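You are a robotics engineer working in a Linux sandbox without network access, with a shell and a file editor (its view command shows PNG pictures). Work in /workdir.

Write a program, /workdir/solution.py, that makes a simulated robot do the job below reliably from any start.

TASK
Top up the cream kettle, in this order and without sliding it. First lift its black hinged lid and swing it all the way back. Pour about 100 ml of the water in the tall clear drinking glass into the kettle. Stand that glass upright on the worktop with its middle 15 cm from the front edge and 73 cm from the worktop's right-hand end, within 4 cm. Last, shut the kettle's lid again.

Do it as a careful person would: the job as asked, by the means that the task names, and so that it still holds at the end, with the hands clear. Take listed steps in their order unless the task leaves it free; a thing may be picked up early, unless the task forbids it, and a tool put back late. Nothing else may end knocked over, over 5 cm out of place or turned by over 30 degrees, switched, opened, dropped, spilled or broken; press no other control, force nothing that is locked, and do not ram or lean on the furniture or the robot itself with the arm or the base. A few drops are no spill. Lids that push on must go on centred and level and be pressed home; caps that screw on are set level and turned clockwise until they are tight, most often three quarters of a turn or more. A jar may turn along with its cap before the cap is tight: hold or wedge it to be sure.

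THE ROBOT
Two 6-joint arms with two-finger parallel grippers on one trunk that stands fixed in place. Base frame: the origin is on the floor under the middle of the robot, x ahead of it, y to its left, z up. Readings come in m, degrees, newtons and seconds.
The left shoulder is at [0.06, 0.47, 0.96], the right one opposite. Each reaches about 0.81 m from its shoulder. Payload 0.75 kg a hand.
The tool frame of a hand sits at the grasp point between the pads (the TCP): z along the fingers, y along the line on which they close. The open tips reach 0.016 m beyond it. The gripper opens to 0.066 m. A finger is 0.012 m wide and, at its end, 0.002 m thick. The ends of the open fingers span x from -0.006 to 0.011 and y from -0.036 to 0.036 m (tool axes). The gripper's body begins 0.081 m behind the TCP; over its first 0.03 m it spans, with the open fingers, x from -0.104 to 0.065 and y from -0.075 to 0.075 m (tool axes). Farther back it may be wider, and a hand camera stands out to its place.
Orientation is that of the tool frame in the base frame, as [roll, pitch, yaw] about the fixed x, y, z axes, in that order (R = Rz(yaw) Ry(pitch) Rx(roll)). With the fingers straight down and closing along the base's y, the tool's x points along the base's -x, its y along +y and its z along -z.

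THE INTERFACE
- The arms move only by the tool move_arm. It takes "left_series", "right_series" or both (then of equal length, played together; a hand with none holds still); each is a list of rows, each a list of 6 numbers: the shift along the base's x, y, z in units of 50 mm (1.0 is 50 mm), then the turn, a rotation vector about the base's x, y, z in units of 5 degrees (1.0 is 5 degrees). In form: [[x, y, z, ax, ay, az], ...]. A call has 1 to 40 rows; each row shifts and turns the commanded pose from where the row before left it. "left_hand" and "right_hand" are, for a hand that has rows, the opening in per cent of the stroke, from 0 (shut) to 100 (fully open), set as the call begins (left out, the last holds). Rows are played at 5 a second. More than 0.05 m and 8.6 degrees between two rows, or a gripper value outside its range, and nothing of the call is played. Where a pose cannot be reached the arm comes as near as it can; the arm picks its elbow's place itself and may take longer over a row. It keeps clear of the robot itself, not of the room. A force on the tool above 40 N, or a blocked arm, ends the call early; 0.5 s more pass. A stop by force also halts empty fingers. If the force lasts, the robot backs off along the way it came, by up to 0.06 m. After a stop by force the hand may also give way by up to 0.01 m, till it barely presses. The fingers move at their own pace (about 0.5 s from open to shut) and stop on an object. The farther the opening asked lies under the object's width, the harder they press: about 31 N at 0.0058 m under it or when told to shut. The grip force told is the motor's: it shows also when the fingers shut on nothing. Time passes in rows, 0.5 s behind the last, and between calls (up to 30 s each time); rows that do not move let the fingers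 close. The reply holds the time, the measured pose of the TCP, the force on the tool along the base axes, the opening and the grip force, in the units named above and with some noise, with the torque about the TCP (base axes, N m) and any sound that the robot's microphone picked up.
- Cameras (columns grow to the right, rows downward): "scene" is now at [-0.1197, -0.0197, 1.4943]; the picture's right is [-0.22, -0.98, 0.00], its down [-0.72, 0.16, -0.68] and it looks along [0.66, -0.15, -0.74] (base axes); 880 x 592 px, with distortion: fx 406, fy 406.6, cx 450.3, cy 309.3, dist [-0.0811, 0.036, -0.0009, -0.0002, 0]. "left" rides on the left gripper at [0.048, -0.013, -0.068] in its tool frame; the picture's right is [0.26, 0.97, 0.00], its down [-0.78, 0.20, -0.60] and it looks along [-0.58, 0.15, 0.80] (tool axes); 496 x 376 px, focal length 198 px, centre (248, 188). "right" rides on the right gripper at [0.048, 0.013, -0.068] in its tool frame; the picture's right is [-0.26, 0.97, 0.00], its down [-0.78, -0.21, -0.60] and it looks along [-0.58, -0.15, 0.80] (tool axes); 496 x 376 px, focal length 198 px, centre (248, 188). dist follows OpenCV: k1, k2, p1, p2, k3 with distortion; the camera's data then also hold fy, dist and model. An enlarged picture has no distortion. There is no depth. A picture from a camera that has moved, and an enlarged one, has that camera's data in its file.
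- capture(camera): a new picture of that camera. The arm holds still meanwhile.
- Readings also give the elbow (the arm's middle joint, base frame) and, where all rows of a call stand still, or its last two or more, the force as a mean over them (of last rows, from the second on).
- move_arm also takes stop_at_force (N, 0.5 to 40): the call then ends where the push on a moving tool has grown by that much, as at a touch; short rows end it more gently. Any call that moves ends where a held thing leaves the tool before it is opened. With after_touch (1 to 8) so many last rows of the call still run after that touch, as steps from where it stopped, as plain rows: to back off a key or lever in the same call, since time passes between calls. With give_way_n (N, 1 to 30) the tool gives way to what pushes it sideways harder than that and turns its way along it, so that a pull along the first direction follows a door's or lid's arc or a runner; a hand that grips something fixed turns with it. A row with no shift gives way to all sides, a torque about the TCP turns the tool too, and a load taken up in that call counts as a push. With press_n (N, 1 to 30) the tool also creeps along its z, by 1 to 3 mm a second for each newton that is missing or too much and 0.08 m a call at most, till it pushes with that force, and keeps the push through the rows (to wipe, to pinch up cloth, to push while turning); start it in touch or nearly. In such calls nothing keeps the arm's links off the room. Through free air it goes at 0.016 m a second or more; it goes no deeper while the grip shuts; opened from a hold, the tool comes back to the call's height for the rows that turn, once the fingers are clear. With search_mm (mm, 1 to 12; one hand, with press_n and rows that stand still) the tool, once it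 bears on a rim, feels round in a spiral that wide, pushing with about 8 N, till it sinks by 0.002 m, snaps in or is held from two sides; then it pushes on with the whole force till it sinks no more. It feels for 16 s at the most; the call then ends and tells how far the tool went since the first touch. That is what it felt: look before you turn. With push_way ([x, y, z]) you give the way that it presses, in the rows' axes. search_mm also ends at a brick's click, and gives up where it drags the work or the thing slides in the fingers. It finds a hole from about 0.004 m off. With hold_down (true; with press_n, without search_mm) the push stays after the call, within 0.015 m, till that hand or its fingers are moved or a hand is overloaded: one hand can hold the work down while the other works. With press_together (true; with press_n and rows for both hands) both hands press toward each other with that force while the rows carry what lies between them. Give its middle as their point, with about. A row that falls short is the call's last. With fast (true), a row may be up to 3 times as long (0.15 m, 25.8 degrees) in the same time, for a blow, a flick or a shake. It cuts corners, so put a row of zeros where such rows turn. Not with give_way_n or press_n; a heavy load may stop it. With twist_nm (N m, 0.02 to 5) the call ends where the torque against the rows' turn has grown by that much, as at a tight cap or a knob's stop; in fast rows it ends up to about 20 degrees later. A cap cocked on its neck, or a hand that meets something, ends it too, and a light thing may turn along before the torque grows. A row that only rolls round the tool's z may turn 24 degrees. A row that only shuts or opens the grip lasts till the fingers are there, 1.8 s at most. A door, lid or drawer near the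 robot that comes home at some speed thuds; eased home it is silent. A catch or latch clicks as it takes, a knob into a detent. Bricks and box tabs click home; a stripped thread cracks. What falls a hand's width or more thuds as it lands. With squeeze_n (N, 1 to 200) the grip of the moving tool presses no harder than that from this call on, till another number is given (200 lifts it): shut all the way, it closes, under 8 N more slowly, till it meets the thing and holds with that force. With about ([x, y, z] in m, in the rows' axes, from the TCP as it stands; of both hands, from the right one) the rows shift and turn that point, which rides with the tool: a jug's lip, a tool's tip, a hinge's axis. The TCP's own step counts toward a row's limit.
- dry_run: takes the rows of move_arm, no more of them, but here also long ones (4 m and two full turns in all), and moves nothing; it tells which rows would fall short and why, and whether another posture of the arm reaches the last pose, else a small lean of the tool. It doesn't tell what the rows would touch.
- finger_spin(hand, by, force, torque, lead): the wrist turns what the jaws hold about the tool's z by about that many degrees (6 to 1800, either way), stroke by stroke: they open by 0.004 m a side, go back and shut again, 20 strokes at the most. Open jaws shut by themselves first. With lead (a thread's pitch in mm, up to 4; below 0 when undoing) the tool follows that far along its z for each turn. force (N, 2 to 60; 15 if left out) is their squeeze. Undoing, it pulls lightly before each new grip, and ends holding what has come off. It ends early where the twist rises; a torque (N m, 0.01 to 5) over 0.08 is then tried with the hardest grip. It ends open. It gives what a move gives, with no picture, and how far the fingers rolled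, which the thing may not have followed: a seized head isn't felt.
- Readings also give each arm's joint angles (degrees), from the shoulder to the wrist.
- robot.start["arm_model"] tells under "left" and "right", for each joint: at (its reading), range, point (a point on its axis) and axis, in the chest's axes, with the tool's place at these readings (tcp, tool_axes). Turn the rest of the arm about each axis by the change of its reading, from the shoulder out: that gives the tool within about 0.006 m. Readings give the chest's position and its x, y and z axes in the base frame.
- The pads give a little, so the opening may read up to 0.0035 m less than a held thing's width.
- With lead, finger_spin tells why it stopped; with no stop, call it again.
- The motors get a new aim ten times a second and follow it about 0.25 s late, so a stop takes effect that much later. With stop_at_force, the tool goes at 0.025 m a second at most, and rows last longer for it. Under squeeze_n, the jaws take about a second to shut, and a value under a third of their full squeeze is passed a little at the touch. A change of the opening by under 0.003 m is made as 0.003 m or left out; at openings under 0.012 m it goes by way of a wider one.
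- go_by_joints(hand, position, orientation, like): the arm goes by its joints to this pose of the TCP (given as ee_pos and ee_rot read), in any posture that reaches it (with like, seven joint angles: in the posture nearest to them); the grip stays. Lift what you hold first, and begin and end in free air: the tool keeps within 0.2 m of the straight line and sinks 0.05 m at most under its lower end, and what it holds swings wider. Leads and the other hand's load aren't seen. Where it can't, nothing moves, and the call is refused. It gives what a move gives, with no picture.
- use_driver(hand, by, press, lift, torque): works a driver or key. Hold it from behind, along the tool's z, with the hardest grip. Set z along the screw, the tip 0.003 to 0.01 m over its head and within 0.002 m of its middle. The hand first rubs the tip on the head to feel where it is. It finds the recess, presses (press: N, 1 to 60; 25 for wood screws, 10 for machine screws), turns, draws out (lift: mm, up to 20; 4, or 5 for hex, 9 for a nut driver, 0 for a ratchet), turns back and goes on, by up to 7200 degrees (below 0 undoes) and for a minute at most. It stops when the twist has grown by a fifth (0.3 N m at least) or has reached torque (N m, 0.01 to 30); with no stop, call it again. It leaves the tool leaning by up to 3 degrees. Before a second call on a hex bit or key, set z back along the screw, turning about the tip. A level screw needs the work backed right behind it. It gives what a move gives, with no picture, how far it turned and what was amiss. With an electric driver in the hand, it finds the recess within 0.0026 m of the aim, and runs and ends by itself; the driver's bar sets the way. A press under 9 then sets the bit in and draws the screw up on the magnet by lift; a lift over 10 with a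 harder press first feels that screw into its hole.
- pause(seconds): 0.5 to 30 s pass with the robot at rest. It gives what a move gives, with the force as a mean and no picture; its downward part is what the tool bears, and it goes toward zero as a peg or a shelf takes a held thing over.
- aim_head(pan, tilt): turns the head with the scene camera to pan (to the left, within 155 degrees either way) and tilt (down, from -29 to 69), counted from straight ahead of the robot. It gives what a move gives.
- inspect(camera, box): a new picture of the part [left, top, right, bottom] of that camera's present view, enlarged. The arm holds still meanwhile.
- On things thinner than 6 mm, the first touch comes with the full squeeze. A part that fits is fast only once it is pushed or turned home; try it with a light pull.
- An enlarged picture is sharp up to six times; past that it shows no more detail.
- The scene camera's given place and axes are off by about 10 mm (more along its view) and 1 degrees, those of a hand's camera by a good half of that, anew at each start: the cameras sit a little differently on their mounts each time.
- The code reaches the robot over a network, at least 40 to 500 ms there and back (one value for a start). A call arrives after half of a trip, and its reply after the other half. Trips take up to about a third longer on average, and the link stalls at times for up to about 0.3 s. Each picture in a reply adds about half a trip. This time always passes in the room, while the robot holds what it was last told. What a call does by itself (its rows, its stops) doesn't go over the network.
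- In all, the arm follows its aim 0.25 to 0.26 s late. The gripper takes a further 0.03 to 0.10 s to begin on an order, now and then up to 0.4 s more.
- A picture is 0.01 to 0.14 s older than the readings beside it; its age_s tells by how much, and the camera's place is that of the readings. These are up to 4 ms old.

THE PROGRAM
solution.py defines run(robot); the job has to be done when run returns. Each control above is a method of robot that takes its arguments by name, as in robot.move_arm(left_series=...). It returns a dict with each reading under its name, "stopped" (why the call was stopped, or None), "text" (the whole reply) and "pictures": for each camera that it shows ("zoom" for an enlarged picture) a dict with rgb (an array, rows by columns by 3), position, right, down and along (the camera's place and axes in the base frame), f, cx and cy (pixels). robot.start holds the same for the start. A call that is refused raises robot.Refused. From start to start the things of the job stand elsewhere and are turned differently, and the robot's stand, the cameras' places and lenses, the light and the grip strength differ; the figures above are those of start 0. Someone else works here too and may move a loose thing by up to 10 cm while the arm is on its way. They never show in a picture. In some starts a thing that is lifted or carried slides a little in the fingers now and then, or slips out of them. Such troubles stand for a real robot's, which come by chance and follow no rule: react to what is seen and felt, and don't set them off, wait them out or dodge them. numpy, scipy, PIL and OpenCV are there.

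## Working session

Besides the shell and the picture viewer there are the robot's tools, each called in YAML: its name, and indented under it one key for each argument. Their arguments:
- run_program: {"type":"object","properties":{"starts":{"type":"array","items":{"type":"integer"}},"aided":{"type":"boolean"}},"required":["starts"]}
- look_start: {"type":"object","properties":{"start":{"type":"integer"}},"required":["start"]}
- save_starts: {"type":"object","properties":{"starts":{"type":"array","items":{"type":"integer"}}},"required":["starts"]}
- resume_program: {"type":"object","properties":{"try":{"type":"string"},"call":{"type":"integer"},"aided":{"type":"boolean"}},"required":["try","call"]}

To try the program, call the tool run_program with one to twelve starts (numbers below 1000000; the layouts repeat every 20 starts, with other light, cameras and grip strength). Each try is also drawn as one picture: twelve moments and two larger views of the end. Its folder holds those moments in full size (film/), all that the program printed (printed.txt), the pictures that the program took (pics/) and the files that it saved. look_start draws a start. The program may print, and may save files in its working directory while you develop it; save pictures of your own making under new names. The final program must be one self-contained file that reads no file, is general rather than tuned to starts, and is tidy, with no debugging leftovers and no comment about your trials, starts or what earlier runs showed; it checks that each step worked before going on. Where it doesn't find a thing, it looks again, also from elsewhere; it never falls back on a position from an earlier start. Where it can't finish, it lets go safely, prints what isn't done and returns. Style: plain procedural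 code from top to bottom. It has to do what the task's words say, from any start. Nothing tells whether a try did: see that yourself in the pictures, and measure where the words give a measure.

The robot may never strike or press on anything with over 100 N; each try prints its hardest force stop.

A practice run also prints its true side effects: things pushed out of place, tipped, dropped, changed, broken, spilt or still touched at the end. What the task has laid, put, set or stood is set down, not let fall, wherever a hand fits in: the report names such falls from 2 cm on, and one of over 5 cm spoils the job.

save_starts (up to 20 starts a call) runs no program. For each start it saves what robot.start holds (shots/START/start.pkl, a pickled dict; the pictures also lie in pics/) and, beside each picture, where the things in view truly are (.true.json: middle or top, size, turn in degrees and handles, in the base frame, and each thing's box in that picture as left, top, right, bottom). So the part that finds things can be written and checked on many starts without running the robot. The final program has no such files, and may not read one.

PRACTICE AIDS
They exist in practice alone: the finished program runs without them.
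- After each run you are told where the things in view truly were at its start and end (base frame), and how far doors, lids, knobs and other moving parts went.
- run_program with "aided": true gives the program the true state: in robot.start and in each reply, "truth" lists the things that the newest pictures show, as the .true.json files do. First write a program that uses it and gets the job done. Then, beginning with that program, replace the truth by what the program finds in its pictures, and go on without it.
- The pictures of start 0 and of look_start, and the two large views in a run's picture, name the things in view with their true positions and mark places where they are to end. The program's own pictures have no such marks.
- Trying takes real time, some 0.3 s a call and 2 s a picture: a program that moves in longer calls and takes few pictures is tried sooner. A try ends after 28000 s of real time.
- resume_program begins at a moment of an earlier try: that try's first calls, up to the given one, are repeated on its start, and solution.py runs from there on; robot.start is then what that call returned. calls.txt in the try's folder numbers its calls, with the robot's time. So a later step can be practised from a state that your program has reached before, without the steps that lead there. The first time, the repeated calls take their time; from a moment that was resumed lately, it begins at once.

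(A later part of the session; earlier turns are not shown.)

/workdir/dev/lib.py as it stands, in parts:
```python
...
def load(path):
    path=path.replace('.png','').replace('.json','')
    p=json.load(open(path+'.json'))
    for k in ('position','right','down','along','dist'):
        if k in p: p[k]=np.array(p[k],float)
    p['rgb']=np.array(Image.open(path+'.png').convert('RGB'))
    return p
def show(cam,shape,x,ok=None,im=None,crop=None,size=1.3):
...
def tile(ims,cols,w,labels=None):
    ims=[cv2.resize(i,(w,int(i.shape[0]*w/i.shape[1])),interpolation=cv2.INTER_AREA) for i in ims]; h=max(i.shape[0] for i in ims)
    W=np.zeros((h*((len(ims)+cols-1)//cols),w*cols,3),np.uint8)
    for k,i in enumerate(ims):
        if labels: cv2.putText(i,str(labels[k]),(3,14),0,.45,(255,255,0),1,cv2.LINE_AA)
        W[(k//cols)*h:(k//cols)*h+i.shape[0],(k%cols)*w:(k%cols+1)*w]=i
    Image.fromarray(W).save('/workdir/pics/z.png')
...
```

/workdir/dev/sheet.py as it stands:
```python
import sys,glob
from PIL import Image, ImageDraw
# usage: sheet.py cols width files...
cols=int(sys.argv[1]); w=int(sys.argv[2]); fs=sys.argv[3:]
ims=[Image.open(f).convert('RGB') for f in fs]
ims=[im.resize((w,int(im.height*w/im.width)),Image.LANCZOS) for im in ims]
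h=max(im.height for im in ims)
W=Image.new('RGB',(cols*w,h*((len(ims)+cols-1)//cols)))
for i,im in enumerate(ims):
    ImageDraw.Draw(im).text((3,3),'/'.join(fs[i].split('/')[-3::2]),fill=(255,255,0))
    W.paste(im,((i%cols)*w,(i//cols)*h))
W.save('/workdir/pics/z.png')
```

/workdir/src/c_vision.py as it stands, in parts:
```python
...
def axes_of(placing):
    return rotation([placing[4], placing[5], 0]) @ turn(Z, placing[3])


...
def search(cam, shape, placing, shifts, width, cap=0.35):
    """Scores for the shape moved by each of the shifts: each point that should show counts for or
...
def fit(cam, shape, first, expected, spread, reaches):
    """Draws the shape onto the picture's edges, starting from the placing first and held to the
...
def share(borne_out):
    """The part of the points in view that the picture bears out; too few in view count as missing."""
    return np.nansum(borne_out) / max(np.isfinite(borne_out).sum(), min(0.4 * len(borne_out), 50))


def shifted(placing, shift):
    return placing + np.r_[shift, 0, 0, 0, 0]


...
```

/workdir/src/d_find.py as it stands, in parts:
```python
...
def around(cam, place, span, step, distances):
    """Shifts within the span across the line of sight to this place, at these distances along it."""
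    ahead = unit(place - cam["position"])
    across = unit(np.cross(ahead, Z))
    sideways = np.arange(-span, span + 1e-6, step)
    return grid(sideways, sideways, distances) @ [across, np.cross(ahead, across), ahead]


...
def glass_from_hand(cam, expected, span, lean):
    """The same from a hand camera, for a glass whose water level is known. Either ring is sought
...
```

```bash
cd /workdir && cat dev/lib.py dev/lg.sh; ls runs/020_start86; cut -c1-220 runs/020_start86/log.txt
```

```text
import sys,json,time,glob,os,pickle
from PIL import Image
for _f in sorted(glob.glob('/workdir/src/[a-e]_*.py')): exec(compile(open(_f).read(),_f,'exec'))
np.set_printoptions(suppress=True,precision=4,linewidth=200)
def load(path):
    path=path.replace('.png','').replace('.json','')
    p=json.load(open(path+'.json'))
    for k in ('position','right','down','along','dist'):
        if k in p: p[k]=np.array(p[k],float)
    p['rgb']=np.array(Image.open(path+'.png').convert('RGB'))
    return p
def show(cam,shape,x,ok=None,im=None,crop=None,size=1.3):
    if im is None: im=np.clip(255*(cam['rgb']/255)**0.7,0,255).astype(np.uint8)
    P,uv,n,shows,line=outline(cam,shape,x)
    for k,a in enumerate(uv):
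        if not shows[k] or not np.all(np.abs(a)<5000): continue
        c=(255,255,0) if ok is None else (0,0,255) if np.isnan(ok[k]) else (0,255,0) if ok[k] else (255,0,0)
        cv2.circle(im,tuple(np.round(a*16).astype(int)),int(size*16),c,-1,cv2.LINE_AA,4)
    if crop:
        c=(uv.min(0)+uv.max(0))/2; h=(uv.max(0)-uv.min(0)).max()*crop/2
        im=cv2.warpAffine(im,np.array([[200/h,0,200-c[0]*200/h],[0,200/h,200-c[1]*200/h]]),(400,400))
    return im
def tile(ims,cols,w,labels=None):
    ims=[cv2.resize(i,(w,int(i.shape[0]*w/i.shape[1])),interpolation=cv2.INTER_AREA) for i in ims]; h=max(i.shape[0] for i in ims)
    W=np.zeros((h*((len(ims)+cols-1)//cols),w*cols,3),np.uint8)
    for k,i in enumerate(ims):
        if labels: cv2.putText(i,str(labels[k]),(3,14),0,.45,(255,255,0),1,cv2.LINE_AA)
        W[(k//cols)*h:(k//cols)*h+i.shape[0],(k%cols)*w:(k%cols+1)*w]=i
    Image.fromarray(W).save('/workdir/pics/z.png')
def room_of(T):
    g=lambda n:[t for t in T if t['name']==n][0]
    top=g('deep worktop')['top']
    return dict(kettle=np.r_[g('kettle lid')['centre'][:2],.91]-.004*turn(Z,g('kettle')['yaw'])[:,0],yaw=g('kettle')['yaw'],glass=np.r_[g('tall glass')['centre'][:2],.91],edge=top[0]-.38,end=top[1]-.7,lid=0)
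def true_room(s): return room_of(json.load(open(f'/workdir/shots/{s%20}/pics/000_scene.true.json'))['things'])
def dbg(*a,pic=None): print('   ',*[round(float(v),2) if isinstance(v,(float,np.floating)) else v for v in a])
#!/bin/bash
# compact log
grep -v -e mount -e corner -e 'arm error' runs/$1/log.txt | sed -E -e 's/ +/ /g' -e 's/\[ /[/g' -e 's/([0-9]\.[0-9]{3})[0-9]+/\1/g' | cut -c1-${2:-170}
calls.txt
d01.pkl
d01_kettle.jpg
d02.pkl
d02_glass.jpg
d03.pkl
d03_knob_look.jpg
d04.pkl
d04_knob_look.jpg
d05.pkl
d05_knob_look.jpg
d06.pkl
d06_knob_look.jpg
d07.pkl
d07_kettle.jpg
d08.pkl
d08_glass.jpg
d09.pkl
d09_glass_look.jpg
d10.pkl
d10_TROUBLE.jpg
d11.pkl
d11_recover.jpg
d12.pkl
d12_kettle.jpg
d13.pkl
d13_glass.jpg
d14.pkl
d14_glass_look.jpg
d15.pkl
d15_TROUBLE.jpg
d16.pkl
d16_recover.jpg
d17.pkl
d17_kettle.jpg
d18.pkl
d18_glass.jpg
d19.pkl
d19_glass_look.jpg
d20.pkl
d20_TROUBLE.jpg
d21.pkl
d21_recover.jpg
d22.pkl
d22_kettle.jpg
d23.pkl
d23_glass.jpg
d24.pkl
d24_glass_look.jpg
d25.pkl
d25_TROUBLE.jpg
film
film.png
log.txt
moves.txt
pics
printed.txt
solution.py
[6] corner ((0.3410000000000002), (-0.5799999999999997)) head [-0.0002  0.0041 -0.0014 -0.467   0.302   1.1924]
[6] mount left [(([ 0.0004, -0.0026, -0.0005]), 0.99)]
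[6] mount right [(([ 0.0029, -0.0042,  0.0005]), 0.99)]
[8] d01 kettle [ 0.4741 -0.0686  1.1034 21.1118  0.1246  0.4066  0.    ] [(0.9477124183006536), (0.4585635359116022)]
[10] d02 glass [ 0.5088 -0.2711  1.059   0.     -0.057  -0.1386  0.0807] 0.979 0.938 145.747
[10] STEP poured 0.0 lid 0 to goal [ 0.0178 -0.4211  0.    ]
[14] d03 knob look left 45.0 0.34 [-0.0068 -0.003  -0.0112] [ 1.2945 -1.0647 -0.0022] [ 35.3  27.6  62.1  89.5  47.2 134.8]
[16] d04 knob look left 30.0 0.667 [-0.0136 -0.0075 -0.0117] [ 1.5472 -2.2559 -0.0006] [ 36.8  27.   63.   83.9  46.  124.4]
[18] d05 knob look left 15.0 0.92 [-0.0122 -0.0071 -0.0068] [ 2.911  -3.6063 -2.8171] [ 40.5  22.5  70.6  80.1  41.  107.6]
[20] d06 knob look left 0.0 0.864 [-0.0119 -0.0064 -0.006 ] [ 2.8027 -3.4752 -3.0648] [42.  21.4 72.8 76.9 38.  94.2]
[20] arm error [-1.6885  0.1991  0.1476  4.9301  0.412   0.2131 -0.0007 -0.0021 -0.0004  0.9534 -0.3091  0.7233] [([-0.5, -1. , -1.6]), ([0.3, 0.5, 0.5]), ([0.1, 0.3, 0.4])]
[23] knob grip 0.023 [ 1.3161 -0.2742  0.877 ] [-78.4428  10.       0.008 ]
[41] d07 kettle [ 0.4731 -0.0695  1.1051 19.8156  0.1121 -0.017  83.2407] [(0.6470588235294118), (0.8406593406593407)]
[43] d08 glass [ 0.5088 -0.2711  1.059   0.     -0.0468 -0.1496  0.0807] 0.958 0.938 145.673
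[43] STEP poured 0.075 lid 82.0 to goal [ 0.0178 -0.4211  0.    ]
[43] carry plan ('right', 1, 1) 16.975 pour 16.975 [ 0.516 -0.27   0.91 ] 18.831 18.831
[47] d09 glass look right 0.188 0.562 [-0.0214 -0.0044  0.0242] [ 2.7148 -3.1195 -0.0001] 0.08
[48] d10 TROUBLE the glass is not where it was
[51] d11 recover
[55] d12 kettle [ 0.4731 -0.0695  1.1051 19.8203  0.1123 -0.0136 83.2507] [(0.6339869281045751), (0.8406593406593407)]
[57] d13 glass [ 0.5088 -0.271   1.059  -0.      0.0006 -0.1607  0.0807] 0.979 0.938 145.679
[57] STEP poured 0.068 lid 82.0 to goal [ 0.0178 -0.421   0.    ]
[57] carry plan ('right', 1, 1) 16.973 pour 16.973 [ 0.516 -0.27   0.91 ] 18.831 18.831
[60] d14 glass look right 0.188 0.5 [-0.0104 -0.0003  0.0154] [4.6373 4.1357 0.0007] 0.081
[61] d15 TROUBLE the glass is not where it was
[64] d16 recover
[68] d17 kettle [ 0.4731 -0.0695  1.1051 19.8138  0.1132 -0.0194 83.2598] [(0.6470588235294118), (0.8406593406593407)]
[70] d18 glass [ 0.5088 -0.271   1.059   0.     -0.0427 -0.1533  0.0807] 0.979 0.938 145.684
[70] STEP poured 0.063 lid 82.0 to goal [ 0.0178 -0.421   0.    ]
[70] carry plan ('right', 1, 1) 16.976 pour 16.976 [ 0.516 -0.27   0.91 ] 18.831 18.831
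[73] d19 glass look right 0.354 0.375 [-0.0084  0.0015  0.0104] [ 4.3613  5.2412 -0.    ] 0.08
[74] d20 TROUBLE the glass is not where it was
[77] d21 recover
[81] d22 kettle [ 0.473  -0.0695  1.1052 19.8125  0.1103 -0.0211 83.2356] [(0.6339869281045751), (0.8406593406593407)]
[83] d23 glass [ 0.5088 -0.2711  1.0589 -0.     -0.0324 -0.1659  0.0807] 0.979 0.938 145.711
[83] STEP poured 0.036 lid 82.0 to goal [ 0.0178 -0.4211  0.    ]
[83] carry plan ('right', 1, 1) 16.976 pour 16.976 [ 0.516 -0.27   0.91 ] 18.831 18.831
[86] d24 glass look right 0.188 0.438 [-0.0106  0.002   0.0189] [ 2.7333  4.0316 -0.    ] 0.08
[87] d25 TROUBLE the glass is not where it was
```

```bash
cd /workdir && for s in 80 81 82 83 84 85 87; do echo == $s; grep -E "glass look|level|poured|tilt " runs/020_start$s/log.txt | cut -c1-200; done
```

```text
== 80
[10] STEP poured 0.0 lid 0 to goal [ 0.0065 -0.3994  0.    ]
[43] STEP poured 0.007 lid 82.0 to goal [ 0.0066 -0.3994  0.    ]
[47] d09 glass look right 0.667 0.188 [-0.0088  0.0064 -0.0031] [-0.0574  1.3011 -0.0017] 0.077
[57] STEP poured 0.037 lid 82.0 to goal [ 0.0066 -0.3994  0.    ]
[60] d14 glass look right 0.771 0.375 [-0.0095  0.0056 -0.0004] [-1.3657  0.3646  0.    ] 0.077
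[63] d15 glass look right 0.156 0.688 [-0.0084  0.0057  0.0006] [-1.0832  0.098   0.0006] 0.076
[65] d16 glass look right 0.156 0.667 [-0.0085  0.006   0.001 ] [-0.8394 -0.2615  0.0004] 0.077
[77] tilt 80.007 reached 79.827 [0.0002 0.0013 0.0023] 
[82] d23 level 0.276 likely 60.79 seen 76.669
[82] poured 95.482 lag 0.0
[95] STEP poured 89.037 lid 82.0 to goal [-0.1033  0.0331  0.    ]
[99] d28 glass look left 0.604 0.583 [-0.0033 -0.0042 -0.0105] [ 3.0058 -0.0007  0.    ] 0.111
[103] d29 glass look left 0.104 0.729 [-0.0068 -0.0024 -0.0086] [ 3.0036  0.0327 -0.    ] 0.111
[105] d30 glass look left 0.25 0.75 [-0.0066 -0.0029 -0.0083] [ 3.1335 -0.1571 -0.0005] 0.111
[123] STEP poured 87.706 lid 82.0 to goal [ 0.0009 -0.0003  0.    ]
[132] STEP poured 87.614 lid 0 to goal [ 0.0009 -0.0003  0.    ]
== 81
[10] STEP poured 0.0 lid 0 to goal [-0.0465 -0.5067  0.    ]
[44] STEP poured 0.006 lid 82.0 to goal [-0.0464 -0.5067  0.    ]
[47] d09 glass look right 0.812 0.688 [0.0007 0.0038 0.003 ] [ 2.4178 -1.6689 -0.    ] 0.069
[49] d10 glass look right 0.467 0.875 [0.0018 0.0039 0.0018] [ 2.5005 -1.7286  0.0003] 0.07
[50] d11 glass look right 0.517 0.854 [0.0016 0.0038 0.0019] [ 2.5595 -1.7808  0.0005] 0.07
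[62] tilt 77.737 reached 77.419 [ 0.0016  0.0007 -0.0002] 
[68] d18 level 0.0 likely 81.877 seen 125.866
[68] poured 94.142 lag 0.0
[81] STEP poured 88.464 lid 82.0 to goal [0.0023 0.0012 0.    ]
[90] STEP poured 88.419 lid 0 to goal [0.0023 0.0012 0.    ]
== 82
[10] STEP poured 0.0 lid 0 to goal [ 0.0202 -0.5265  0.    ]
[44] STEP poured 0.059 lid 82.0 to goal [ 0.0202 -0.5265  0.    ]
[48] d09 glass look right 0.708 0.771 [ 0.0083 -0.0064  0.0044] [ 0.9065  0.5331 -0.    ] 0.072
[51] d10 glass look right 0.0 0.938 [ 0.0086 -0.0061  0.0025] [ 1.18    0.2879 -0.    ] 0.072
[52] d11 glass look right 0.0 0.958 [ 0.009  -0.0058  0.0018] [1.5535 0.2314 0.0001] 0.072
[63] tilt 78.633 reached 78.885 [0.0004 0.0017 0.0027] 
[68] d18 level 0.714 likely 68.863 seen 80.919
[68] poured 87.155 lag 1.36
[75] tilt 79.993 reached 79.979 [0.     0.0004 0.0009] 
[80] d24 level 0.806 likely 71.187 seen 71.885
[80] poured 96.189 lag 1.44
[93] STEP poured 95.955 lid 82.0 to goal [-0.038  -0.3882  0.    ]
[97] d29 glass look left 0.771 0.771 [ 0.0075  0.0008 -0.0003] [ 0.9316 -0.4966 -0.    ] 0.109
[99] d30 glass look left 0.0 0.854 [0.0067 0.0003 0.0013] [ 0.9884 -0.5144  0.    ] 0.109
[101] d31 glass look left 0.0 0.854 [ 0.0065 -0.0001  0.001 ] [ 1.0404 -0.629   0.0001] 0.109
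[118] STEP poured 97.805 lid 82.0 to goal [-0.0045  0.0043  0.    ]
[128] STEP poured 97.866 lid 0 to goal [-0.0044  0.0043  0.    ]
== 83
[10] STEP poured 0.0 lid 0 to goal [-0.03   -0.5226  0.    ]
[42] STEP poured 0.046 lid 82 to goal [-0.03   -0.5226  0.    ]
[46] d09 glass look right 0.562 0.938 [-0.0059  0.0109  0.0016] [0.5302 2.359  0.    ] 0.072
[49] d10 glass look right 0.455 0.958 [-0.002   0.012   0.0034] [ 0.8312  2.1947 -0.0001] 0.072
[51] d11 glass look right 0.591 0.979 [-0.0021  0.0118  0.0032] [ 0.7193  1.8471 -0.0004] 0.072
[62] tilt 78.561 reached 78.386 [0.0011 0.0006 0.0008] 
[67] d18 level 0.885 likely 73.238 seen 87.504
[67] poured 81.197 lag 1.585
[74] tilt 80.146 reached 79.992 [0.0012 0.0013 0.0004] 
[79] d24 level 0.759 likely 73.052 seen 89.281
[79] poured 79.421 lag 3.385
[86] tilt 81.946 reached 82.014 [ 0.0028 -0.0006  0.0005] 
[91] d30 level 0.638 likely 71.1 seen 52.919
[91] poured 115.782 lag 1.239
[104] STEP poured 112.712 lid 82 to goal [-0.0352 -0.5232  0.    ]
[108] d35 glass look right 0.792 0.646 [ 0.0073 -0.0073  0.0089] [ 0.5131 -1.4003 -0.0006] 0.116
[111] d36 glass look right 0.583 0.75 [ 0.0099 -0.0035  0.0103] [ 0.4609 -1.4705 -0.0006] 0.115
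[113] d37 glass look right 0.633 0.729 [ 0.0092 -0.0033  0.0101] [ 0.5556 -1.8637 -0.0004] 0.116
== 84
[10] STEP poured 0.0 lid 0 to goal [-0.0341 -0.3953  0.    ]
[43] STEP poured -0.0 lid 82.0 to goal [-0.0341 -0.3953  0.    ]
[47] d09 glass look right 0.729 0.604 [-0.0052  0.0027 -0.0039] [-1.2158  0.8043 -0.    ] 0.066
[51] d10 glass look right 0.052 0.771 [-0.0056  0.001  -0.0001] [-1.036   0.5925 -0.0004] 0.065
[52] d11 glass look right 0.052 0.771 [-0.0055  0.0011 -0.    ] [-0.9269  0.5109 -0.0003] 0.066
[64] tilt 76.754 reached 76.882 [ 0.0006 -0.0004  0.0007] 
[69] d18 level 0.757 likely 86.757 seen 95.395
[69] poured 89.534 lag 0.937
[82] STEP poured 85.986 lid 82.0 to goal [-0.0343 -0.3984  0.    ]
[86] d23 glass look right 0.833 0.833 [-0.0017  0.0075  0.007 ] [ 1.0887 -0.9952  0.0004] 0.099
[88] d24 glass look right 0.26 0.875 [-0.0028  0.0088  0.0059] [ 0.9445 -0.9046  0.0004] 0.099
[89] d25 glass look right 0.208 0.938 [-0.0029  0.0088  0.0059] [ 0.9383 -0.8511  0.0004] 0.099
[106] STEP poured 88.539 lid 82.0 to goal [-0.0714 -0.0794  0.    ]
[110] d31 glass look left 0.75 0.625 [0.0047 0.0068 0.0069] [-2.64    1.0682  0.0003] 0.1
[114] d32 glass look left 0.3 0.625 [0.0065 0.006  0.0053] [-2.3021  1.2962  0.0002] 0.1
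[116] d33 glass look left 0.074 0.604 [0.0053 0.0038 0.0007] [-2.5929  1.3549  0.0002] 0.099
[135] STEP poured 89.029 lid 82.0 to goal [ 0.0002 -0.0027  0.    ]
[145] STEP poured 88.999 lid 0 to goal [ 0.0002 -0.0026  0.    ]
== 85
[10] STEP poured 0.0 lid 0 to goal [-0.0218 -0.4588  0.    ]
[43] STEP poured -0.025 lid 82.0 to goal [-0.0218 -0.4588  0.    ]
[47] d09 glass look right 0.875 0.75 [-0.0048  0.0136  0.0042] [ 0.6132 -1.4142 -0.0001] 0.075
[50] d10 glass look right 0.577 0.896 [-0.0048  0.0122  0.0018] [ 0.526  -0.9249  0.0002] 0.075
[51] d11 glass look right 0.538 0.917 [-0.0049  0.0123  0.0019] [ 0.5079 -0.8679  0.0003] 0.075
[70] STEP poured 1.935 lid 82.0 to goal [-0.058  -0.0687  0.    ]
[74] d17 glass look left 0.896 0.667 [-0.0134 -0.0024 -0.0129] [ 3.4338 -2.6487  0.0001] 0.076
[77] d18 glass look left 0.104 0.854 [-0.0162 -0.0012 -0.0093] [ 3.1635 -2.6553  0.0003] 0.075
[79] d19 glass look left 0.26 0.896 [-0.0163 -0.0018 -0.0103] [ 2.7768 -2.8673 -0.0004] 0.075
[91] tilt 79.505 reached 79.32 [ 0.0021 -0.0038 -0.0088] 
[96] d26 level 0.688 likely 65.1 seen 77.717
[96] poured 82.805 lag 1.438
[103] tilt 80.943 reached 80.951 [ 0.     -0.0014  0.0014] 
[108] d32 level 0.613 likely 63.454 seen 75.806
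[108] poured 84.717 lag 2.854
[115] tilt 82.359 reached 82.714 [ 0.001   0.0003 -0.0011] 
[120] d38 level 0.226 likely 60.514 seen 73.656
[120] poured 100.008 lag 2.854
[134] STEP poured 79.042 lid 82.0 to goal [ 0.0109 -0.0156  0.    ]
[137] d43 glass look left 0.896 0.812 [-0.0134 -0.0048 -0.0119] [ 4.0511 -2.4583 -0.0003] 0.106
[139] d44 glass look left 0.052 0.896 [-0.0145 -0.0049 -0.0096] [ 4.0023 -2.3469 -0.0003] 0.105
[140] d45 glass look left 0.365 0.896 [-0.015  -0.0051 -0.0106] [ 3.5811 -2.4605 -0.0013] 0.105
[151] tilt 82.359 reached 82.985 [ 0.0011 -0.0021  0.0019] 
[157] d52 level 0.345 likely 58.232 seen 64.274
[157] poured 102.29 lag 2.854
[170] STEP poured 108.136 lid 82.0 to goal [ 0.0068 -0.0045  0.    ]
[179] STEP poured 108.179 lid 0 to goal [ 0.0068 -0.0045  0.    ]
== 87
[10] STEP poured 0.0 lid 0 to goal [-0.0221 -0.433   0.    ]
[42] STEP poured 0.135 lid 0 to goal [-0.022 -0.433  0.   ]
[74] STEP poured 0.148 lid 0 to goal [-0.0221 -0.433   0.    ]
[93] STEP poured 0.037 lid 0 to goal [-0.022 -0.433  0.   ]
[125] STEP poured 0.117 lid 0 to goal [-0.0221 -0.433   0.    ]
[156] STEP poured 0.138 lid 82.0 to goal [-0.0221 -0.433   0.    ]
[160] d35 glass look right 0.812 0.583 [-0.004  -0.0001 -0.0062] [-0.993   0.6037  0.0003] 0.075
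[162] d36 glass look right 0.44 0.792 [-0.0057  0.0024 -0.0058] [-1.0271  0.8311  0.0002] 0.076
[164] d37 glass look right 0.75 0.771 [-0.0058  0.0025 -0.0045] [-1.8487  0.7278 -0.0002] 0.076
[176] tilt 79.52 reached 79.952 [0.     0.0011 0.0028] 
[181] d44 level 0.727 likely 59.732 seen 71.199
[181] poured 89.192 lag 1.334
[194] STEP poured 88.309 lid 82.0 to goal [-0.0154 -0.4385  0.    ]
[198] d49 glass look right 0.833 0.729 [-0.0013  0.0115  0.0058] [ 1.383  -0.8566  0.0003] 0.11
[200] d50 glass look right 0.464 0.854 [-0.0031  0.0123  0.0043] [ 1.4622 -0.5642  0.0003] 0.11
[202] d51 glass look right 0.417 0.875 [-0.0026  0.0129  0.0044] [ 1.1348 -0.2882  0.0004] 0.109
[219] STEP poured 91.775 lid 82.0 to goal [-0.0916  0.002   0.    ]
[223] d57 glass look left 0.5 0.75 [-0.0101  0.0007 -0.0146] [ 3.9469 -2.8545 -0.0007] 0.11
[225] d58 glass look left 0.3 0.771 [-0.0151  0.0001 -0.0137] [ 3.8854 -3.0449 -0.0006] 0.11
[229] d59 glass look left 0.3 0.688 [-0.0155 -0.0001 -0.0135] [ 3.8863 -3.1622 -0.0006] 0.111
[246] STEP poured 89.92 lid 82.0 to goal [ 0.0032 -0.0008  0.    ]
[256] STEP poured 90.059 lid 0 to goal [ 0.0033 -0.0007  0.    ]
```

```bash
cd /workdir && python3 -c "
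import json
d=json.load(open('shots/0/pics/000_scene.true.json'))
print([k for k in d])
for t in d['things']:
    if 'kettle' in t['name'] or 'glass' in t['name'] or 'water' in t['name']: print(t)
"; ls runs/020_start85; cat runs/020_start85/printed.txt | head; tail -5 runs/020_start85/calls.txt | cut -c1-200; python3 dev/sheet.py 3 500 runs/020_start86/d09_glass_look.jpg runs/020_start86/d14_glass_look.jpg runs/020_start86/d19_glass_look.jpg runs/020_start80/d09_glass_look.jpg runs/020_start80/d14_glass_look.jpg runs/020_start80/d15_glass_look.jpg
```

```text
['time_s', 'things']
{'name': 'kettle lid', 'centre': [0.438, -0.089, 1.109], 'handles': [[0.432, -0.104, 1.132]], 'moves': 'turns', 'axis': [-0.93, 0.38, 0.0], 'pivot': [0.46, -0.035, 1.109], 'now': -0.0, 'shut_open': [0.0, 82.0], 'box': [370, 197, 442, 242]}
{'name': 'tall glass', 'centre': [0.45, -0.25, 0.985], 'size': [0.064, 0.062, 0.15], 'yaw': -62.0, 'tilt': 0, 'foot_top_z': [0.91, 1.06], 'box': [478, 215, 517, 296]}
{'name': 'kettle', 'centre': [0.449, -0.063, 1.008], 'size': [0.219, 0.156, 0.196], 'yaw': 68.0, 'tilt': 0, 'foot_top_z': [0.91, 1.106], 'handles': [[0.484, 0.024, 1.023]], 'box': [336, 208, 461, 333]}
calls.txt
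d01.pkl
d01_kettle.jpg
d02.pkl
d02_glass.jpg
d03.pkl
d03_knob_look.jpg
d04.pkl
d04_knob_look.jpg
d05.pkl
d05_knob_look.jpg
d06.pkl
d06_knob_look.jpg
d07.pkl
d07_kettle.jpg
d08.pkl
d08_glass.jpg
d09.pkl
d09_glass_look.jpg
d10.pkl
d10_glass_look.jpg
d11.pkl
d11_glass_look.jpg
d12.pkl
d12_held.jpg
d13.pkl
d13_held.jpg
d14.pkl
d14_held.jpg
d15.pkl
d15_kettle.jpg
d16.pkl
d16_glass.jpg
d17.pkl
d17_glass_look.jpg
d18.pkl
d18_glass_look.jpg
d19.pkl
d19_glass_look.jpg
d20.pkl
d20_held.jpg
d21.pkl
d21_kettle_check.jpg
d22.pkl
d22_held.jpg
d23.pkl
d23_pouring.jpg
d24.pkl
d24_held.jpg
d25.pkl
d25_held.jpg
d26.pkl
d26_level.jpg
d27.pkl
d27_kettle_check.jpg
d28.pkl
d28_held.jpg
d29.pkl
d29_pouring.jpg
d30.pkl
d30_held.jpg
d31.pkl
d31_held.jpg
d32.pkl
d32_level.jpg
d33.pkl
d33_kettle_check.jpg
d34.pkl
d34_held.jpg
d35.pkl
d35_pouring.jpg
d36.pkl
d36_held.jpg
d37.pkl
d37_held.jpg
d38.pkl
d38_level.jpg
d39.pkl
d39_held.jpg
d40.pkl
d40_held.jpg
d41.pkl
d41_kettle.jpg
d42.pkl
d42_glass.jpg
d43.pkl
d43_glass_look.jpg
d44.pkl
d44_glass_look.jpg
d45.pkl
d45_glass_look.jpg
d46.pkl
d46_held.jpg
d47.pkl
d47_kettle_check.jpg
d48.pkl
d48_held.jpg
d49.pkl
d49_pouring.jpg
d50.pkl
d50_held.jpg
d51.pkl
d51_held.jpg
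d52.pkl
d52_level.jpg
d53.pkl
d53_held.jpg
d54.pkl
d54_held.jpg
d55.pkl
d55_kettle.jpg
d56.pkl
d56_glass.jpg
d57.pkl
d57_kettle_check.jpg
d58.pkl
d58_kettle.jpg
d59.pkl
d59_glass.jpg
film
film.png
log.txt
moves.txt
pics
printed.txt
solution.py
done
175 345.1 s move_arm
176 345.3 s capture
177 345.7 s inspect
178 346.8 s capture
179 347.6 s inspect
```

View /workdir/pics/z.png

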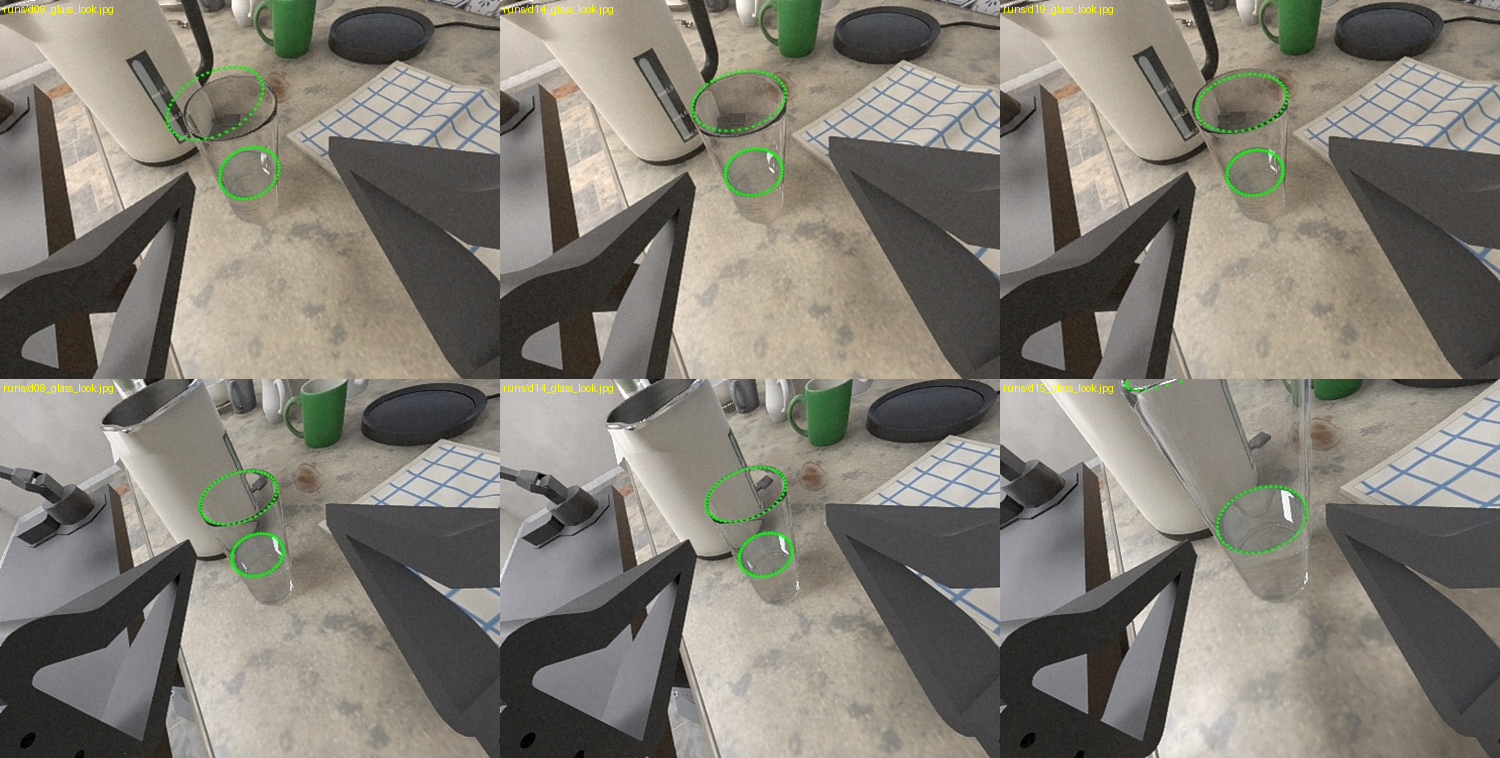

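```bash
cd /workdir && cat > dev/g1.py <<'EOF'
exec(open('dev/lib.py').read())
import re
def corpus(pat='runs/020*'):
    out=[]
    for d in sorted(glob.glob(pat)):
        if not os.path.exists(d+'/log.txt'): continue
        exp=None;n=0
        for l in open(d+'/log.txt'):
            m=re.match(r'\[\d+\] d(\d+) glass \[',l)
            if m:
                x=pickle.load(open(f'{d}/d{m[1]}.pkl','rb'))[1]; exp=np.r_[x[:2],1.06,0,0,0,x[6]]; n=0
            m=re.match(r'\[\d+\] d(\d+) glass look (\w+)',l)
            if m:
                cam,x,_=pickle.load(open(f'{d}/d{m[1]}.pkl','rb')); out.append((d[5:]+'/'+m[1],m[2],n,cam,exp,x)); n+=1
    return out
if __name__=='__main__':
    ims=[]
    for name,hand,n,cam,exp,x0 in corpus('runs/020_start86'):
        span=.027
        shifts = around(cam, exp[:3], span, 0.0015, np.linspace(-span, span, 11))
        s=search(cam, rim_shape, exp, shifts, 0.0015, 0.25); k=np.argsort(-s)[:4]
        print(name,s[k],shifts[k].round(4).tolist())
        x=shifted(exp,shifts[k[0]])
        x1,ok=fit(cam, rim_shape, x, exp, [span] * 3 + [0.01, 0.01, 0.01, 1e-4], (0.003, 0.002))
        print(x1-exp,share(ok))
        im=np.clip(255*(cam['rgb']/255)**0.7,0,255).astype(np.uint8)
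        ims+=[show(cam,rim_shape,x,crop=2.2,size=0),show(cam,glass_shape,x,crop=1.5,size=.6),show(cam,glass_shape,x1,np.r_[ok,[np.nan]*48],crop=1.5,size=.6)]
    tile(ims,6,300)
EOF
python3 dev/g1.py
```

```text
020_start86/09 [-3.9779 -4.4078 -4.7255 -4.7303] [[0.0045, 0.0257, -0.0109], [0.0028, 0.0217, -0.0077], [-0.0034, 0.011, 0.0029], [-0.0152, -0.005, 0.0223]]
[-0.0014  0.0151 -0.0006  0.     -0.      0.      0.    ] 0.3541666666666667
020_start86/14 [-2.6919 -3.7214 -3.734  -3.9874] [[0.0018, 0.0176, -0.0045], [-0.003, 0.0111, 0.003], [0.0069, 0.025, -0.0107], [-0.0167, -0.0107, 0.0229]]
[-0.0011  0.0138 -0.0001  0.      0.      0.      0.    ] 0.375
020_start86/19 [-3.2009 -3.5014 -3.8971 -4.0393] [[0.0051, 0.0211, -0.0073], [-0.0101, -0.0003, 0.0123], [0.0003, 0.0145, 0.0001], [-0.0049, 0.0071, 0.0062]]
[-0.0018  0.0115  0.0021 -0.      0.      0.      0.    ] 0.3541666666666667
020_start86/24 [-2.7233 -2.8658 -3.317  -3.6133] [[0.0019, 0.0176, -0.0045], [-0.0049, 0.0072, 0.0061], [-0.0101, -0.0001, 0.0124], [-0.0001, 0.0137, -0.0013]]
[-0.0024  0.0115  0.0017  0.      0.      0.      0.    ] 0.375
```

View /workdir/pics/z.png

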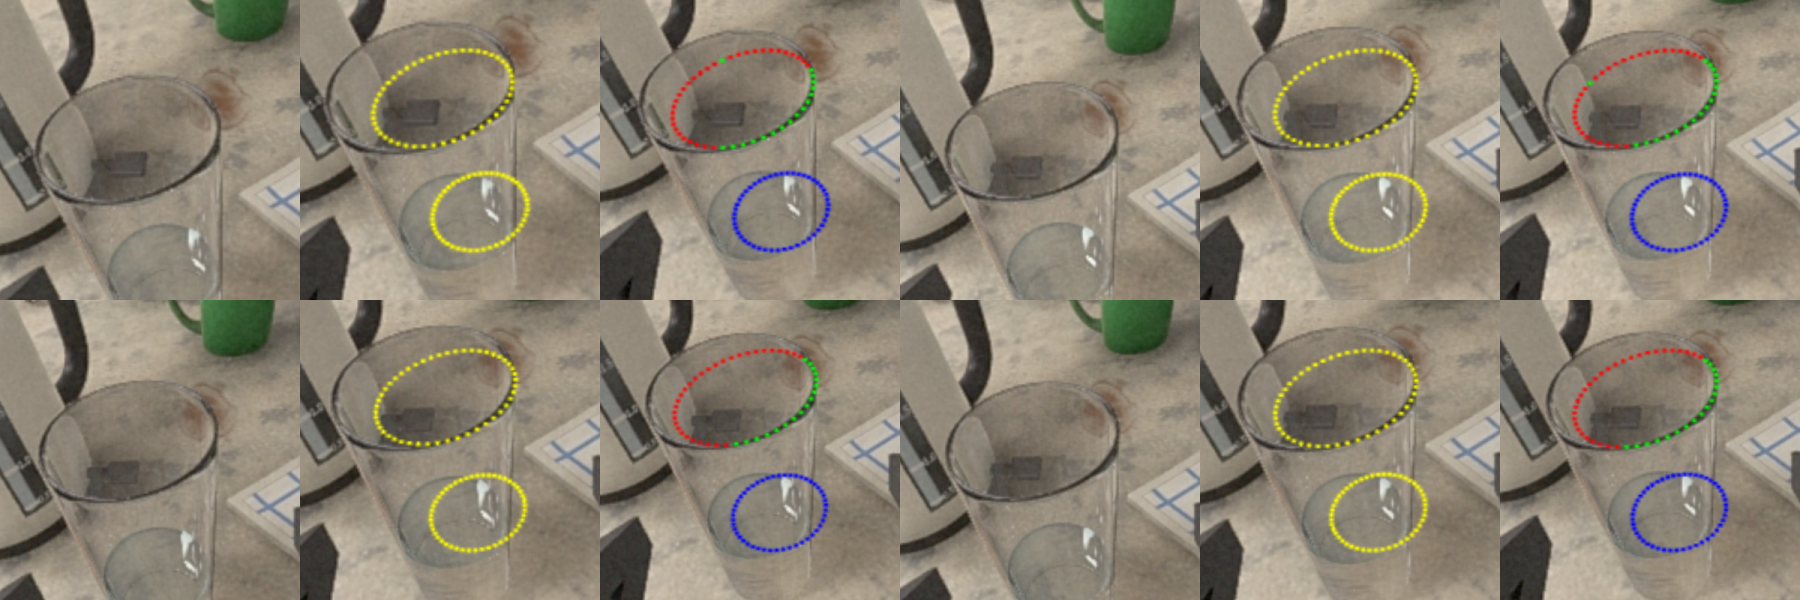

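```bash
cd /workdir && cat > dev/g2.py <<'EOF'
exec(open('dev/g1.py').read().split("if __name__")[0])
ims=[]
for name,hand,n,cam,exp,x0 in corpus('runs/020_start86')[::3]:
    for span in (.05,):
        x,a,b=glass_from_hand(cam,exp,span,4)
        shifts = around(cam, exp[:3], .03, 0.0015, np.linspace(-.06, .03, 31))
        s=search(cam, rim_shape, exp, shifts, 0.0015, 0.25); k=np.argsort(-s)[:3]
        print(name,s[k],shifts[k].round(4).tolist(), np.linalg.norm(cam['position']-exp[:3]), cam['position']-exp[:3])
        print(x-exp,a,b)
        x1,ok=fit(cam, glass_shape, shifted(exp,shifts[k[0]]), exp, [.05] * 3 + [1,4,4,.002], (.006,0.004,0.003, 0.002,.001))
        print(x1-exp,[share(h) for h in np.split(ok,2)])
        ims+=[show(cam,glass_shape,x,crop=1.5,size=.6),show(cam,glass_shape,x1,ok,crop=1.5,size=.6)]
tile(ims,4,400)
EOF
python3 dev/g2.py; sed -n 1,100p runs/020_start86/moves.txt | grep right | head -5
```

```text
020_start86/09 [-2.0663 -2.3333 -3.3439] [[-0.0155, -0.0132, 0.026], [-0.015, -0.0161, 0.0278], [0.0069, 0.0274, -0.0126]] 0.15931292010649956 [-0.051  -0.119   0.0929]
[-0.0216 -0.005   0.0297 -0.0001  2.3042 -2.7972 -0.0004] 0.16666666666666666 0.6041666666666666
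[-0.0154 -0.0139  0.0265  0.0001  0.8057  2.0558  0.    ] [np.float64(0.5208333333333334), np.float64(0.08333333333333333)]
020_start86/24 [-2.7291 -2.7785 -2.8658] [[0.0014, 0.0168, -0.0038], [-0.0038, 0.0094, 0.0044], [-0.0049, 0.0072, 0.0061]] 0.15864357811635685 [-0.0563 -0.1165  0.0917]
[-0.0138 -0.0029  0.0225  0.0001  3.8224  2.7058 -0.0003] 0.08333333333333333 0.625
[ 0.0014  0.017  -0.0035 -0.      0.2273 -0.4096 -0.    ] [np.float64(0.3541666666666667), np.float64(0.10416666666666667)]
[46] right d 312 err [ 0.7 -3.1 -2.9] q [ -7.  -2. 114.] dq [-11.7  37.4   3.3   0.4  -0.4  -0.5] qerr [-0.48  0.28  0.27  0.2  -0.12 -0.69] F 12 spare 228
[50] right d 61 err [1.6 2.1 0.1] q [-17.  -6. 116.] dq [-10.4  -3.7   2.2  -3.4  -9.8  -0.9] qerr [ 0.4   0.31 -0.29  0.15  0.12  0.22] F 14 spare 237
[52] right d 77 err [ 2.  -1.6  1. ] q [-17.  -9. 104.] dq [  0.   -3.2 -11.7  -3.7  -4.5  14.8] qerr [-0.18  0.45 -0.66 -0.04 -0.27  0.35] F 7 spare 189
[53] right d 270 err [2.5 3.6 3.6] q [  7. -39. 109.] dq [ 22.3 -31.4   6.3   0.1   0.   -0.1] qerr [ 1.53  0.61 -1.04 -0.83  1.4   0.79] F 7 spare 211
[59] right d 318 err [-4.1 -1.3 -3.9] q [ -7.  -3. 115.] dq [-13.1  36.7   5.3   7.5  13.2 -14.4] qerr [-0.4  -0.28  1.26  0.52 -0.39 -1.19] F 11 spare 228
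```

View /workdir/pics/z.png

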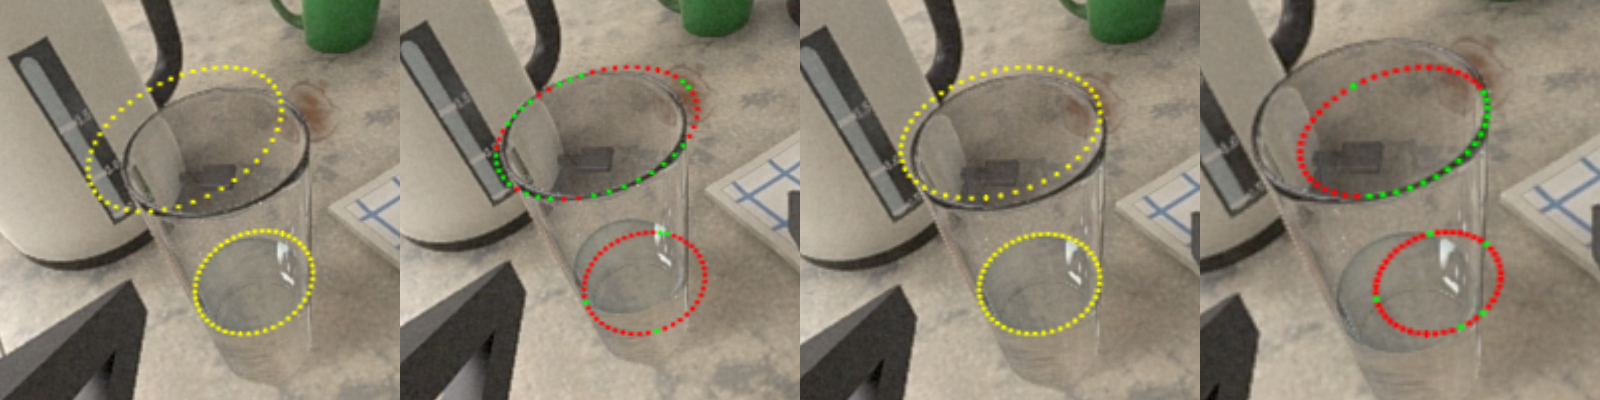

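```bash
cd /workdir && python3 -c "
import pickle
for r in ('86/d09','80/d09','82/d09','87/d03'):
    c=pickle.load(open('runs/020_start'+r+'.pkl','rb'))[0]; print({k:v for k,v in c.items() if k not in('rgb','mask')})
"
```

```text
{'position': array([ 0.45774997, -0.39001184,  1.15287883]), 'right': array([ 0.805353  , -0.54171704, -0.24053693]), 'down': array([-0.57746075, -0.62599355, -0.52404142]), 'along': array([ 0.13337511,  0.56103235, -0.81697259]), 'f': 197.8, 'cx': 248.0, 'cy': 188.0, 'age_s': 0.1}
{'position': array([ 0.40778396, -0.37616462,  1.1516712 ]), 'right': array([ 0.85890459, -0.44944752, -0.24545363]), 'down': array([-0.50795317, -0.68814875, -0.51806435]), 'along': array([ 0.06399878,  0.56967116, -0.81936579]), 'f': 197.8, 'cx': 248.0, 'cy': 188.0, 'age_s': 0.047}
{'position': array([ 0.35651198, -0.44187737,  1.1430694 ]), 'right': array([ 0.79191889, -0.55960719, -0.24409177]), 'down': array([-0.5947034 , -0.61646853, -0.51602052]), 'along': array([ 0.1382493 ,  0.55378145, -0.82106311]), 'f': 197.8, 'cx': 248.0, 'cy': 188.0, 'age_s': 0.04}
{'position': array([0.24936713, 0.0313056 , 1.21531014]), 'right': array([-0.42613604, -0.45208588,  0.78362908]), 'down': array([-0.80098174, -0.21395598, -0.55906955]), 'along': array([ 0.420407  , -0.86593144, -0.27098185]), 'f': 197.8, 'cx': 248.0, 'cy': 188.0, 'age_s': 0.021}
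```

```bash
cd /workdir && cat > dev/g3.py <<'EOF'
exec(open('dev/g1.py').read().split("if __name__")[0])
ims=[]
rng=np.random.default_rng(0)
for name,hand,n,cam,exp,x0 in corpus('runs/020_start86')[::3]:
    best=None
    for t in range(60):
        x=x0+np.r_[rng.normal(size=3)*.005,0,rng.normal(size=2)*3,0] if best is None or t<30 else best[1]+np.r_[rng.normal(size=3)*.002,0,rng.normal(size=2)*2,0]
        x1,ok=fit(cam, glass_shape, x, exp, [.05] * 3 + [1,10,10,.002], (.01,.006,0.004,0.003, 0.002,.001))
        s=np.nansum(ok)
        if best is None or s>best[0]: best=(s,x1,ok)
    s,x1,ok=best
    A=axes_of(x1); C=exp[:3]+A.T@(cam['position']-x1[:3])
    print(name,x1-exp,[share(h) for h in np.split(ok,2)],'true cam - read cam',C-cam['position'])
    ims+=[show(cam,glass_shape,x1,ok,crop=1.3,size=.6)]
tile(ims,2,600)
for name,hand,n,cam,exp,x1 in corpus('runs/0*'):
    if n==0:
        A=axes_of(x1); C=exp[:3]+A.T@(cam['position']-x1[:3]); print(name,hand,(x1-exp)[:3]*1000,x1[4:6].round(1),((C-cam['position'])*1000).round())
EOF
python3 dev/g3.py 2>&1 | tail -50
```

```text
010_start0/07 right [-0.9238  0.1863 -5.0677] [-1.9 -1. ] [ 2. -3.  2.]
010_start0/59 right [-4.7188 11.563   3.4161] [-0.9 -0. ] [  5. -13.  -4.]
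013_start1/07 right [1.0926 4.4662 5.0693] [ 2.5 -2.1] [ 2. -1. -1.]
013_start1/15 left [-2.5598  3.2716 -1.2517] [0.8 1.5] [ 1. -3.  0.]
013_start2/07 right [10.6102 -5.5183  1.7374] [0.2 1.2] [-12.   6.  -3.]
013_start2/25 left [ 5.4633 -0.6402 -0.1052] [ 0.7 -0.9] [-5.  1.  0.]
014_start20/08 right [-12.9448   4.8222  -0.0785] [-1.1 -0.7] [14. -6. -2.]
014_start20/22 left [ -9.1816  -5.3293 -16.2422] [2.4 1.4] [ 7.  9. 11.]
014_start20/27 left [ -6.4126   2.2052 -18.6079] [0.  0.4] [ 6. -2. 19.]
014_start20/31 left [-11.099    2.1716 -16.1341] [ 0.7 -1.2] [13. -1. 14.]
014_start20/36 left [ -8.0397   2.1452 -21.1251] [-0.7 -0. ] [ 8. -3. 23.]
014_start23/08 right [-5.5095 12.5144  1.983 ] [1.1 1.7] [  3. -11.  -2.]
014_start23/28 right [ 4.8343 -5.3238 13.1814] [ 0.2 -2.5] [-2.  6. -8.]
014_start23/36 left [-9.9933 -1.4315 -8.1765] [0.5 2. ] [7. 2. 7.]
014_start26/14 right [-14.0104   2.0801  17.9586] [0.7 0.6] [ 13.  -1. -17.]
014_start26/19 right [-13.858    1.5314  18.2746] [1.1 0.6] [ 13.  -0. -16.]
014_start26/24 right [-14.7294   1.3737  17.9747] [ 1. -0.] [ 15.  -0. -16.]
014_start28/08 right [-2.4451 -8.8929 22.6197] [ 1.2 -0.1] [  3.  10. -20.]
014_start28/13 right [-1.114  -8.0291 19.9563] [1.8 0.2] [  1.  10. -17.]
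014_start28/18 right [-1.5736 -7.1011 19.7297] [ 1.3 -0. ] [  2.   8. -17.]
014_start28/23 right [-2.3055 -7.6381 20.5335] [ 1.3 -0.3] [  3.   9. -18.]
014_start32/08 right [ 2.3768 -1.8713  4.8046] [ 1.3 -0. ] [-2.  4. -2.]
014_start32/13 right [ 3.9499 -7.6506  7.4322] [2.8 1.8] [-6. 11. -5.]
014_start32/27 right [ 1.2058  1.6945 -2.876 ] [-0.2 -0.3] [-1. -2.  4.]
014_start32/32 right [ 2.3116  0.9684 -5.3299] [ 0.3 -0.5] [-2. -0.  6.]
014_start32/37 right [ 3.4495 -0.2526 -5.5873] [ 0.7 -0.2] [-3.  1.  6.]
014_start33/18 right [  4.9405 -11.0808  -0.5081] [ 0.6 -0.1] [-5. 12.  1.]
014_start36/08 right [-2.9648  2.4132 -0.5786] [-1.3 -0.3] [ 3. -4.  1.]
014_start36/16 left [ -9.1422  -1.2304 -12.0525] [2.  0.8] [8. 4. 8.]
020_start80/09 right [-9.3553  6.3889 -3.5648] [-0.1  1.3] [ 7. -6.  3.]
020_start80/14 right [-9.6501  5.0638 -2.4328] [-1.4  0.4] [ 9. -7. -1.]
020_start80/28 left [ -3.3377  -2.3993 -14.9184] [ 3. -0.] [3. 8. 8.]
020_start81/09 right [1.4383 4.8719 4.6462] [ 2.4 -1.7] [ 2. -0. -2.]
020_start82/09 right [ 8.1423 -6.155   4.9721] [0.9 0.5] [-9.  7. -4.]
020_start82/29 left [ 7.6846  1.1328 -0.7195] [ 0.9 -0.5] [-7.  0. -0.]
020_start83/09 right [-6.7094 11.1216  0.4606] [0.5 2.4] [  3. -10.  -2.]
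020_start83/35 right [ 7.6328 -7.1804 10.592 ] [ 0.5 -1.4] [-5.  8. -8.]
020_start84/09 right [-5.6017  2.1899 -5.6598] [-1.2  0.8] [ 4. -4.  3.]
020_start84/23 right [-1.4678  7.8052  8.6999] [ 1.1 -1. ] [ 3. -6. -6.]
020_start84/31 left [ 4.4325  6.2118 10.1247] [-2.6  1.1] [ -6. -10.  -5.]
020_start85/09 right [-4.366  13.7459  5.9995] [ 0.6 -1.4] [  7. -13.  -3.]
020_start85/17 left [-11.6534  -0.1567 -18.0566] [ 3.4 -2.6] [16.  6.  9.]
020_start85/43 left [-11.9129  -2.3277 -17.3273] [ 4.1 -2.5] [16. 10.  8.]
020_start86/09 right [-21.6595  -4.6051  28.3041] [ 2.7 -3.1] [ 25.   8. -21.]
020_start86/14 right [-10.6621   0.0194  18.9566] [4.6 4.1] [  5.   6. -13.]
020_start86/19 right [-9.0822  2.0313 12.8403] [4.4 5.2] [ 2.  4. -9.]
020_start86/24 right [-10.6258   2.0262  20.123 ] [2.7 4. ] [  6.   1. -18.]
020_start87/35 right [-4.2879 -0.6505 -7.7573] [-1.   0.6] [ 3. -1.  5.]
020_start87/49 right [-1.0656 11.8153  6.9985] [ 1.4 -0.9] [  2. -10.  -5.]
020_start87/57 left [ -7.9804   3.6362 -20.206 ] [ 3.9 -2.9] [14.  4. 10.]
```

```bash
cd /workdir && python3 dev/g3.py 2>&1 | head -2
```

```text
020_start86/09 [-0.0117 -0.0016  0.0178  0.0006  6.2631  3.6201 -0.0002] [np.float64(0.5208333333333334), np.float64(0.6666666666666666)] true cam - read cam [ 0.0067  0.0103 -0.0081]
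020_start86/24 [-0.0122 -0.0022  0.0174  0.0006  6.3808  3.2698 -0.0001] [np.float64(0.625), np.float64(0.6875)] true cam - read cam [ 0.0077  0.0111 -0.0078]
```

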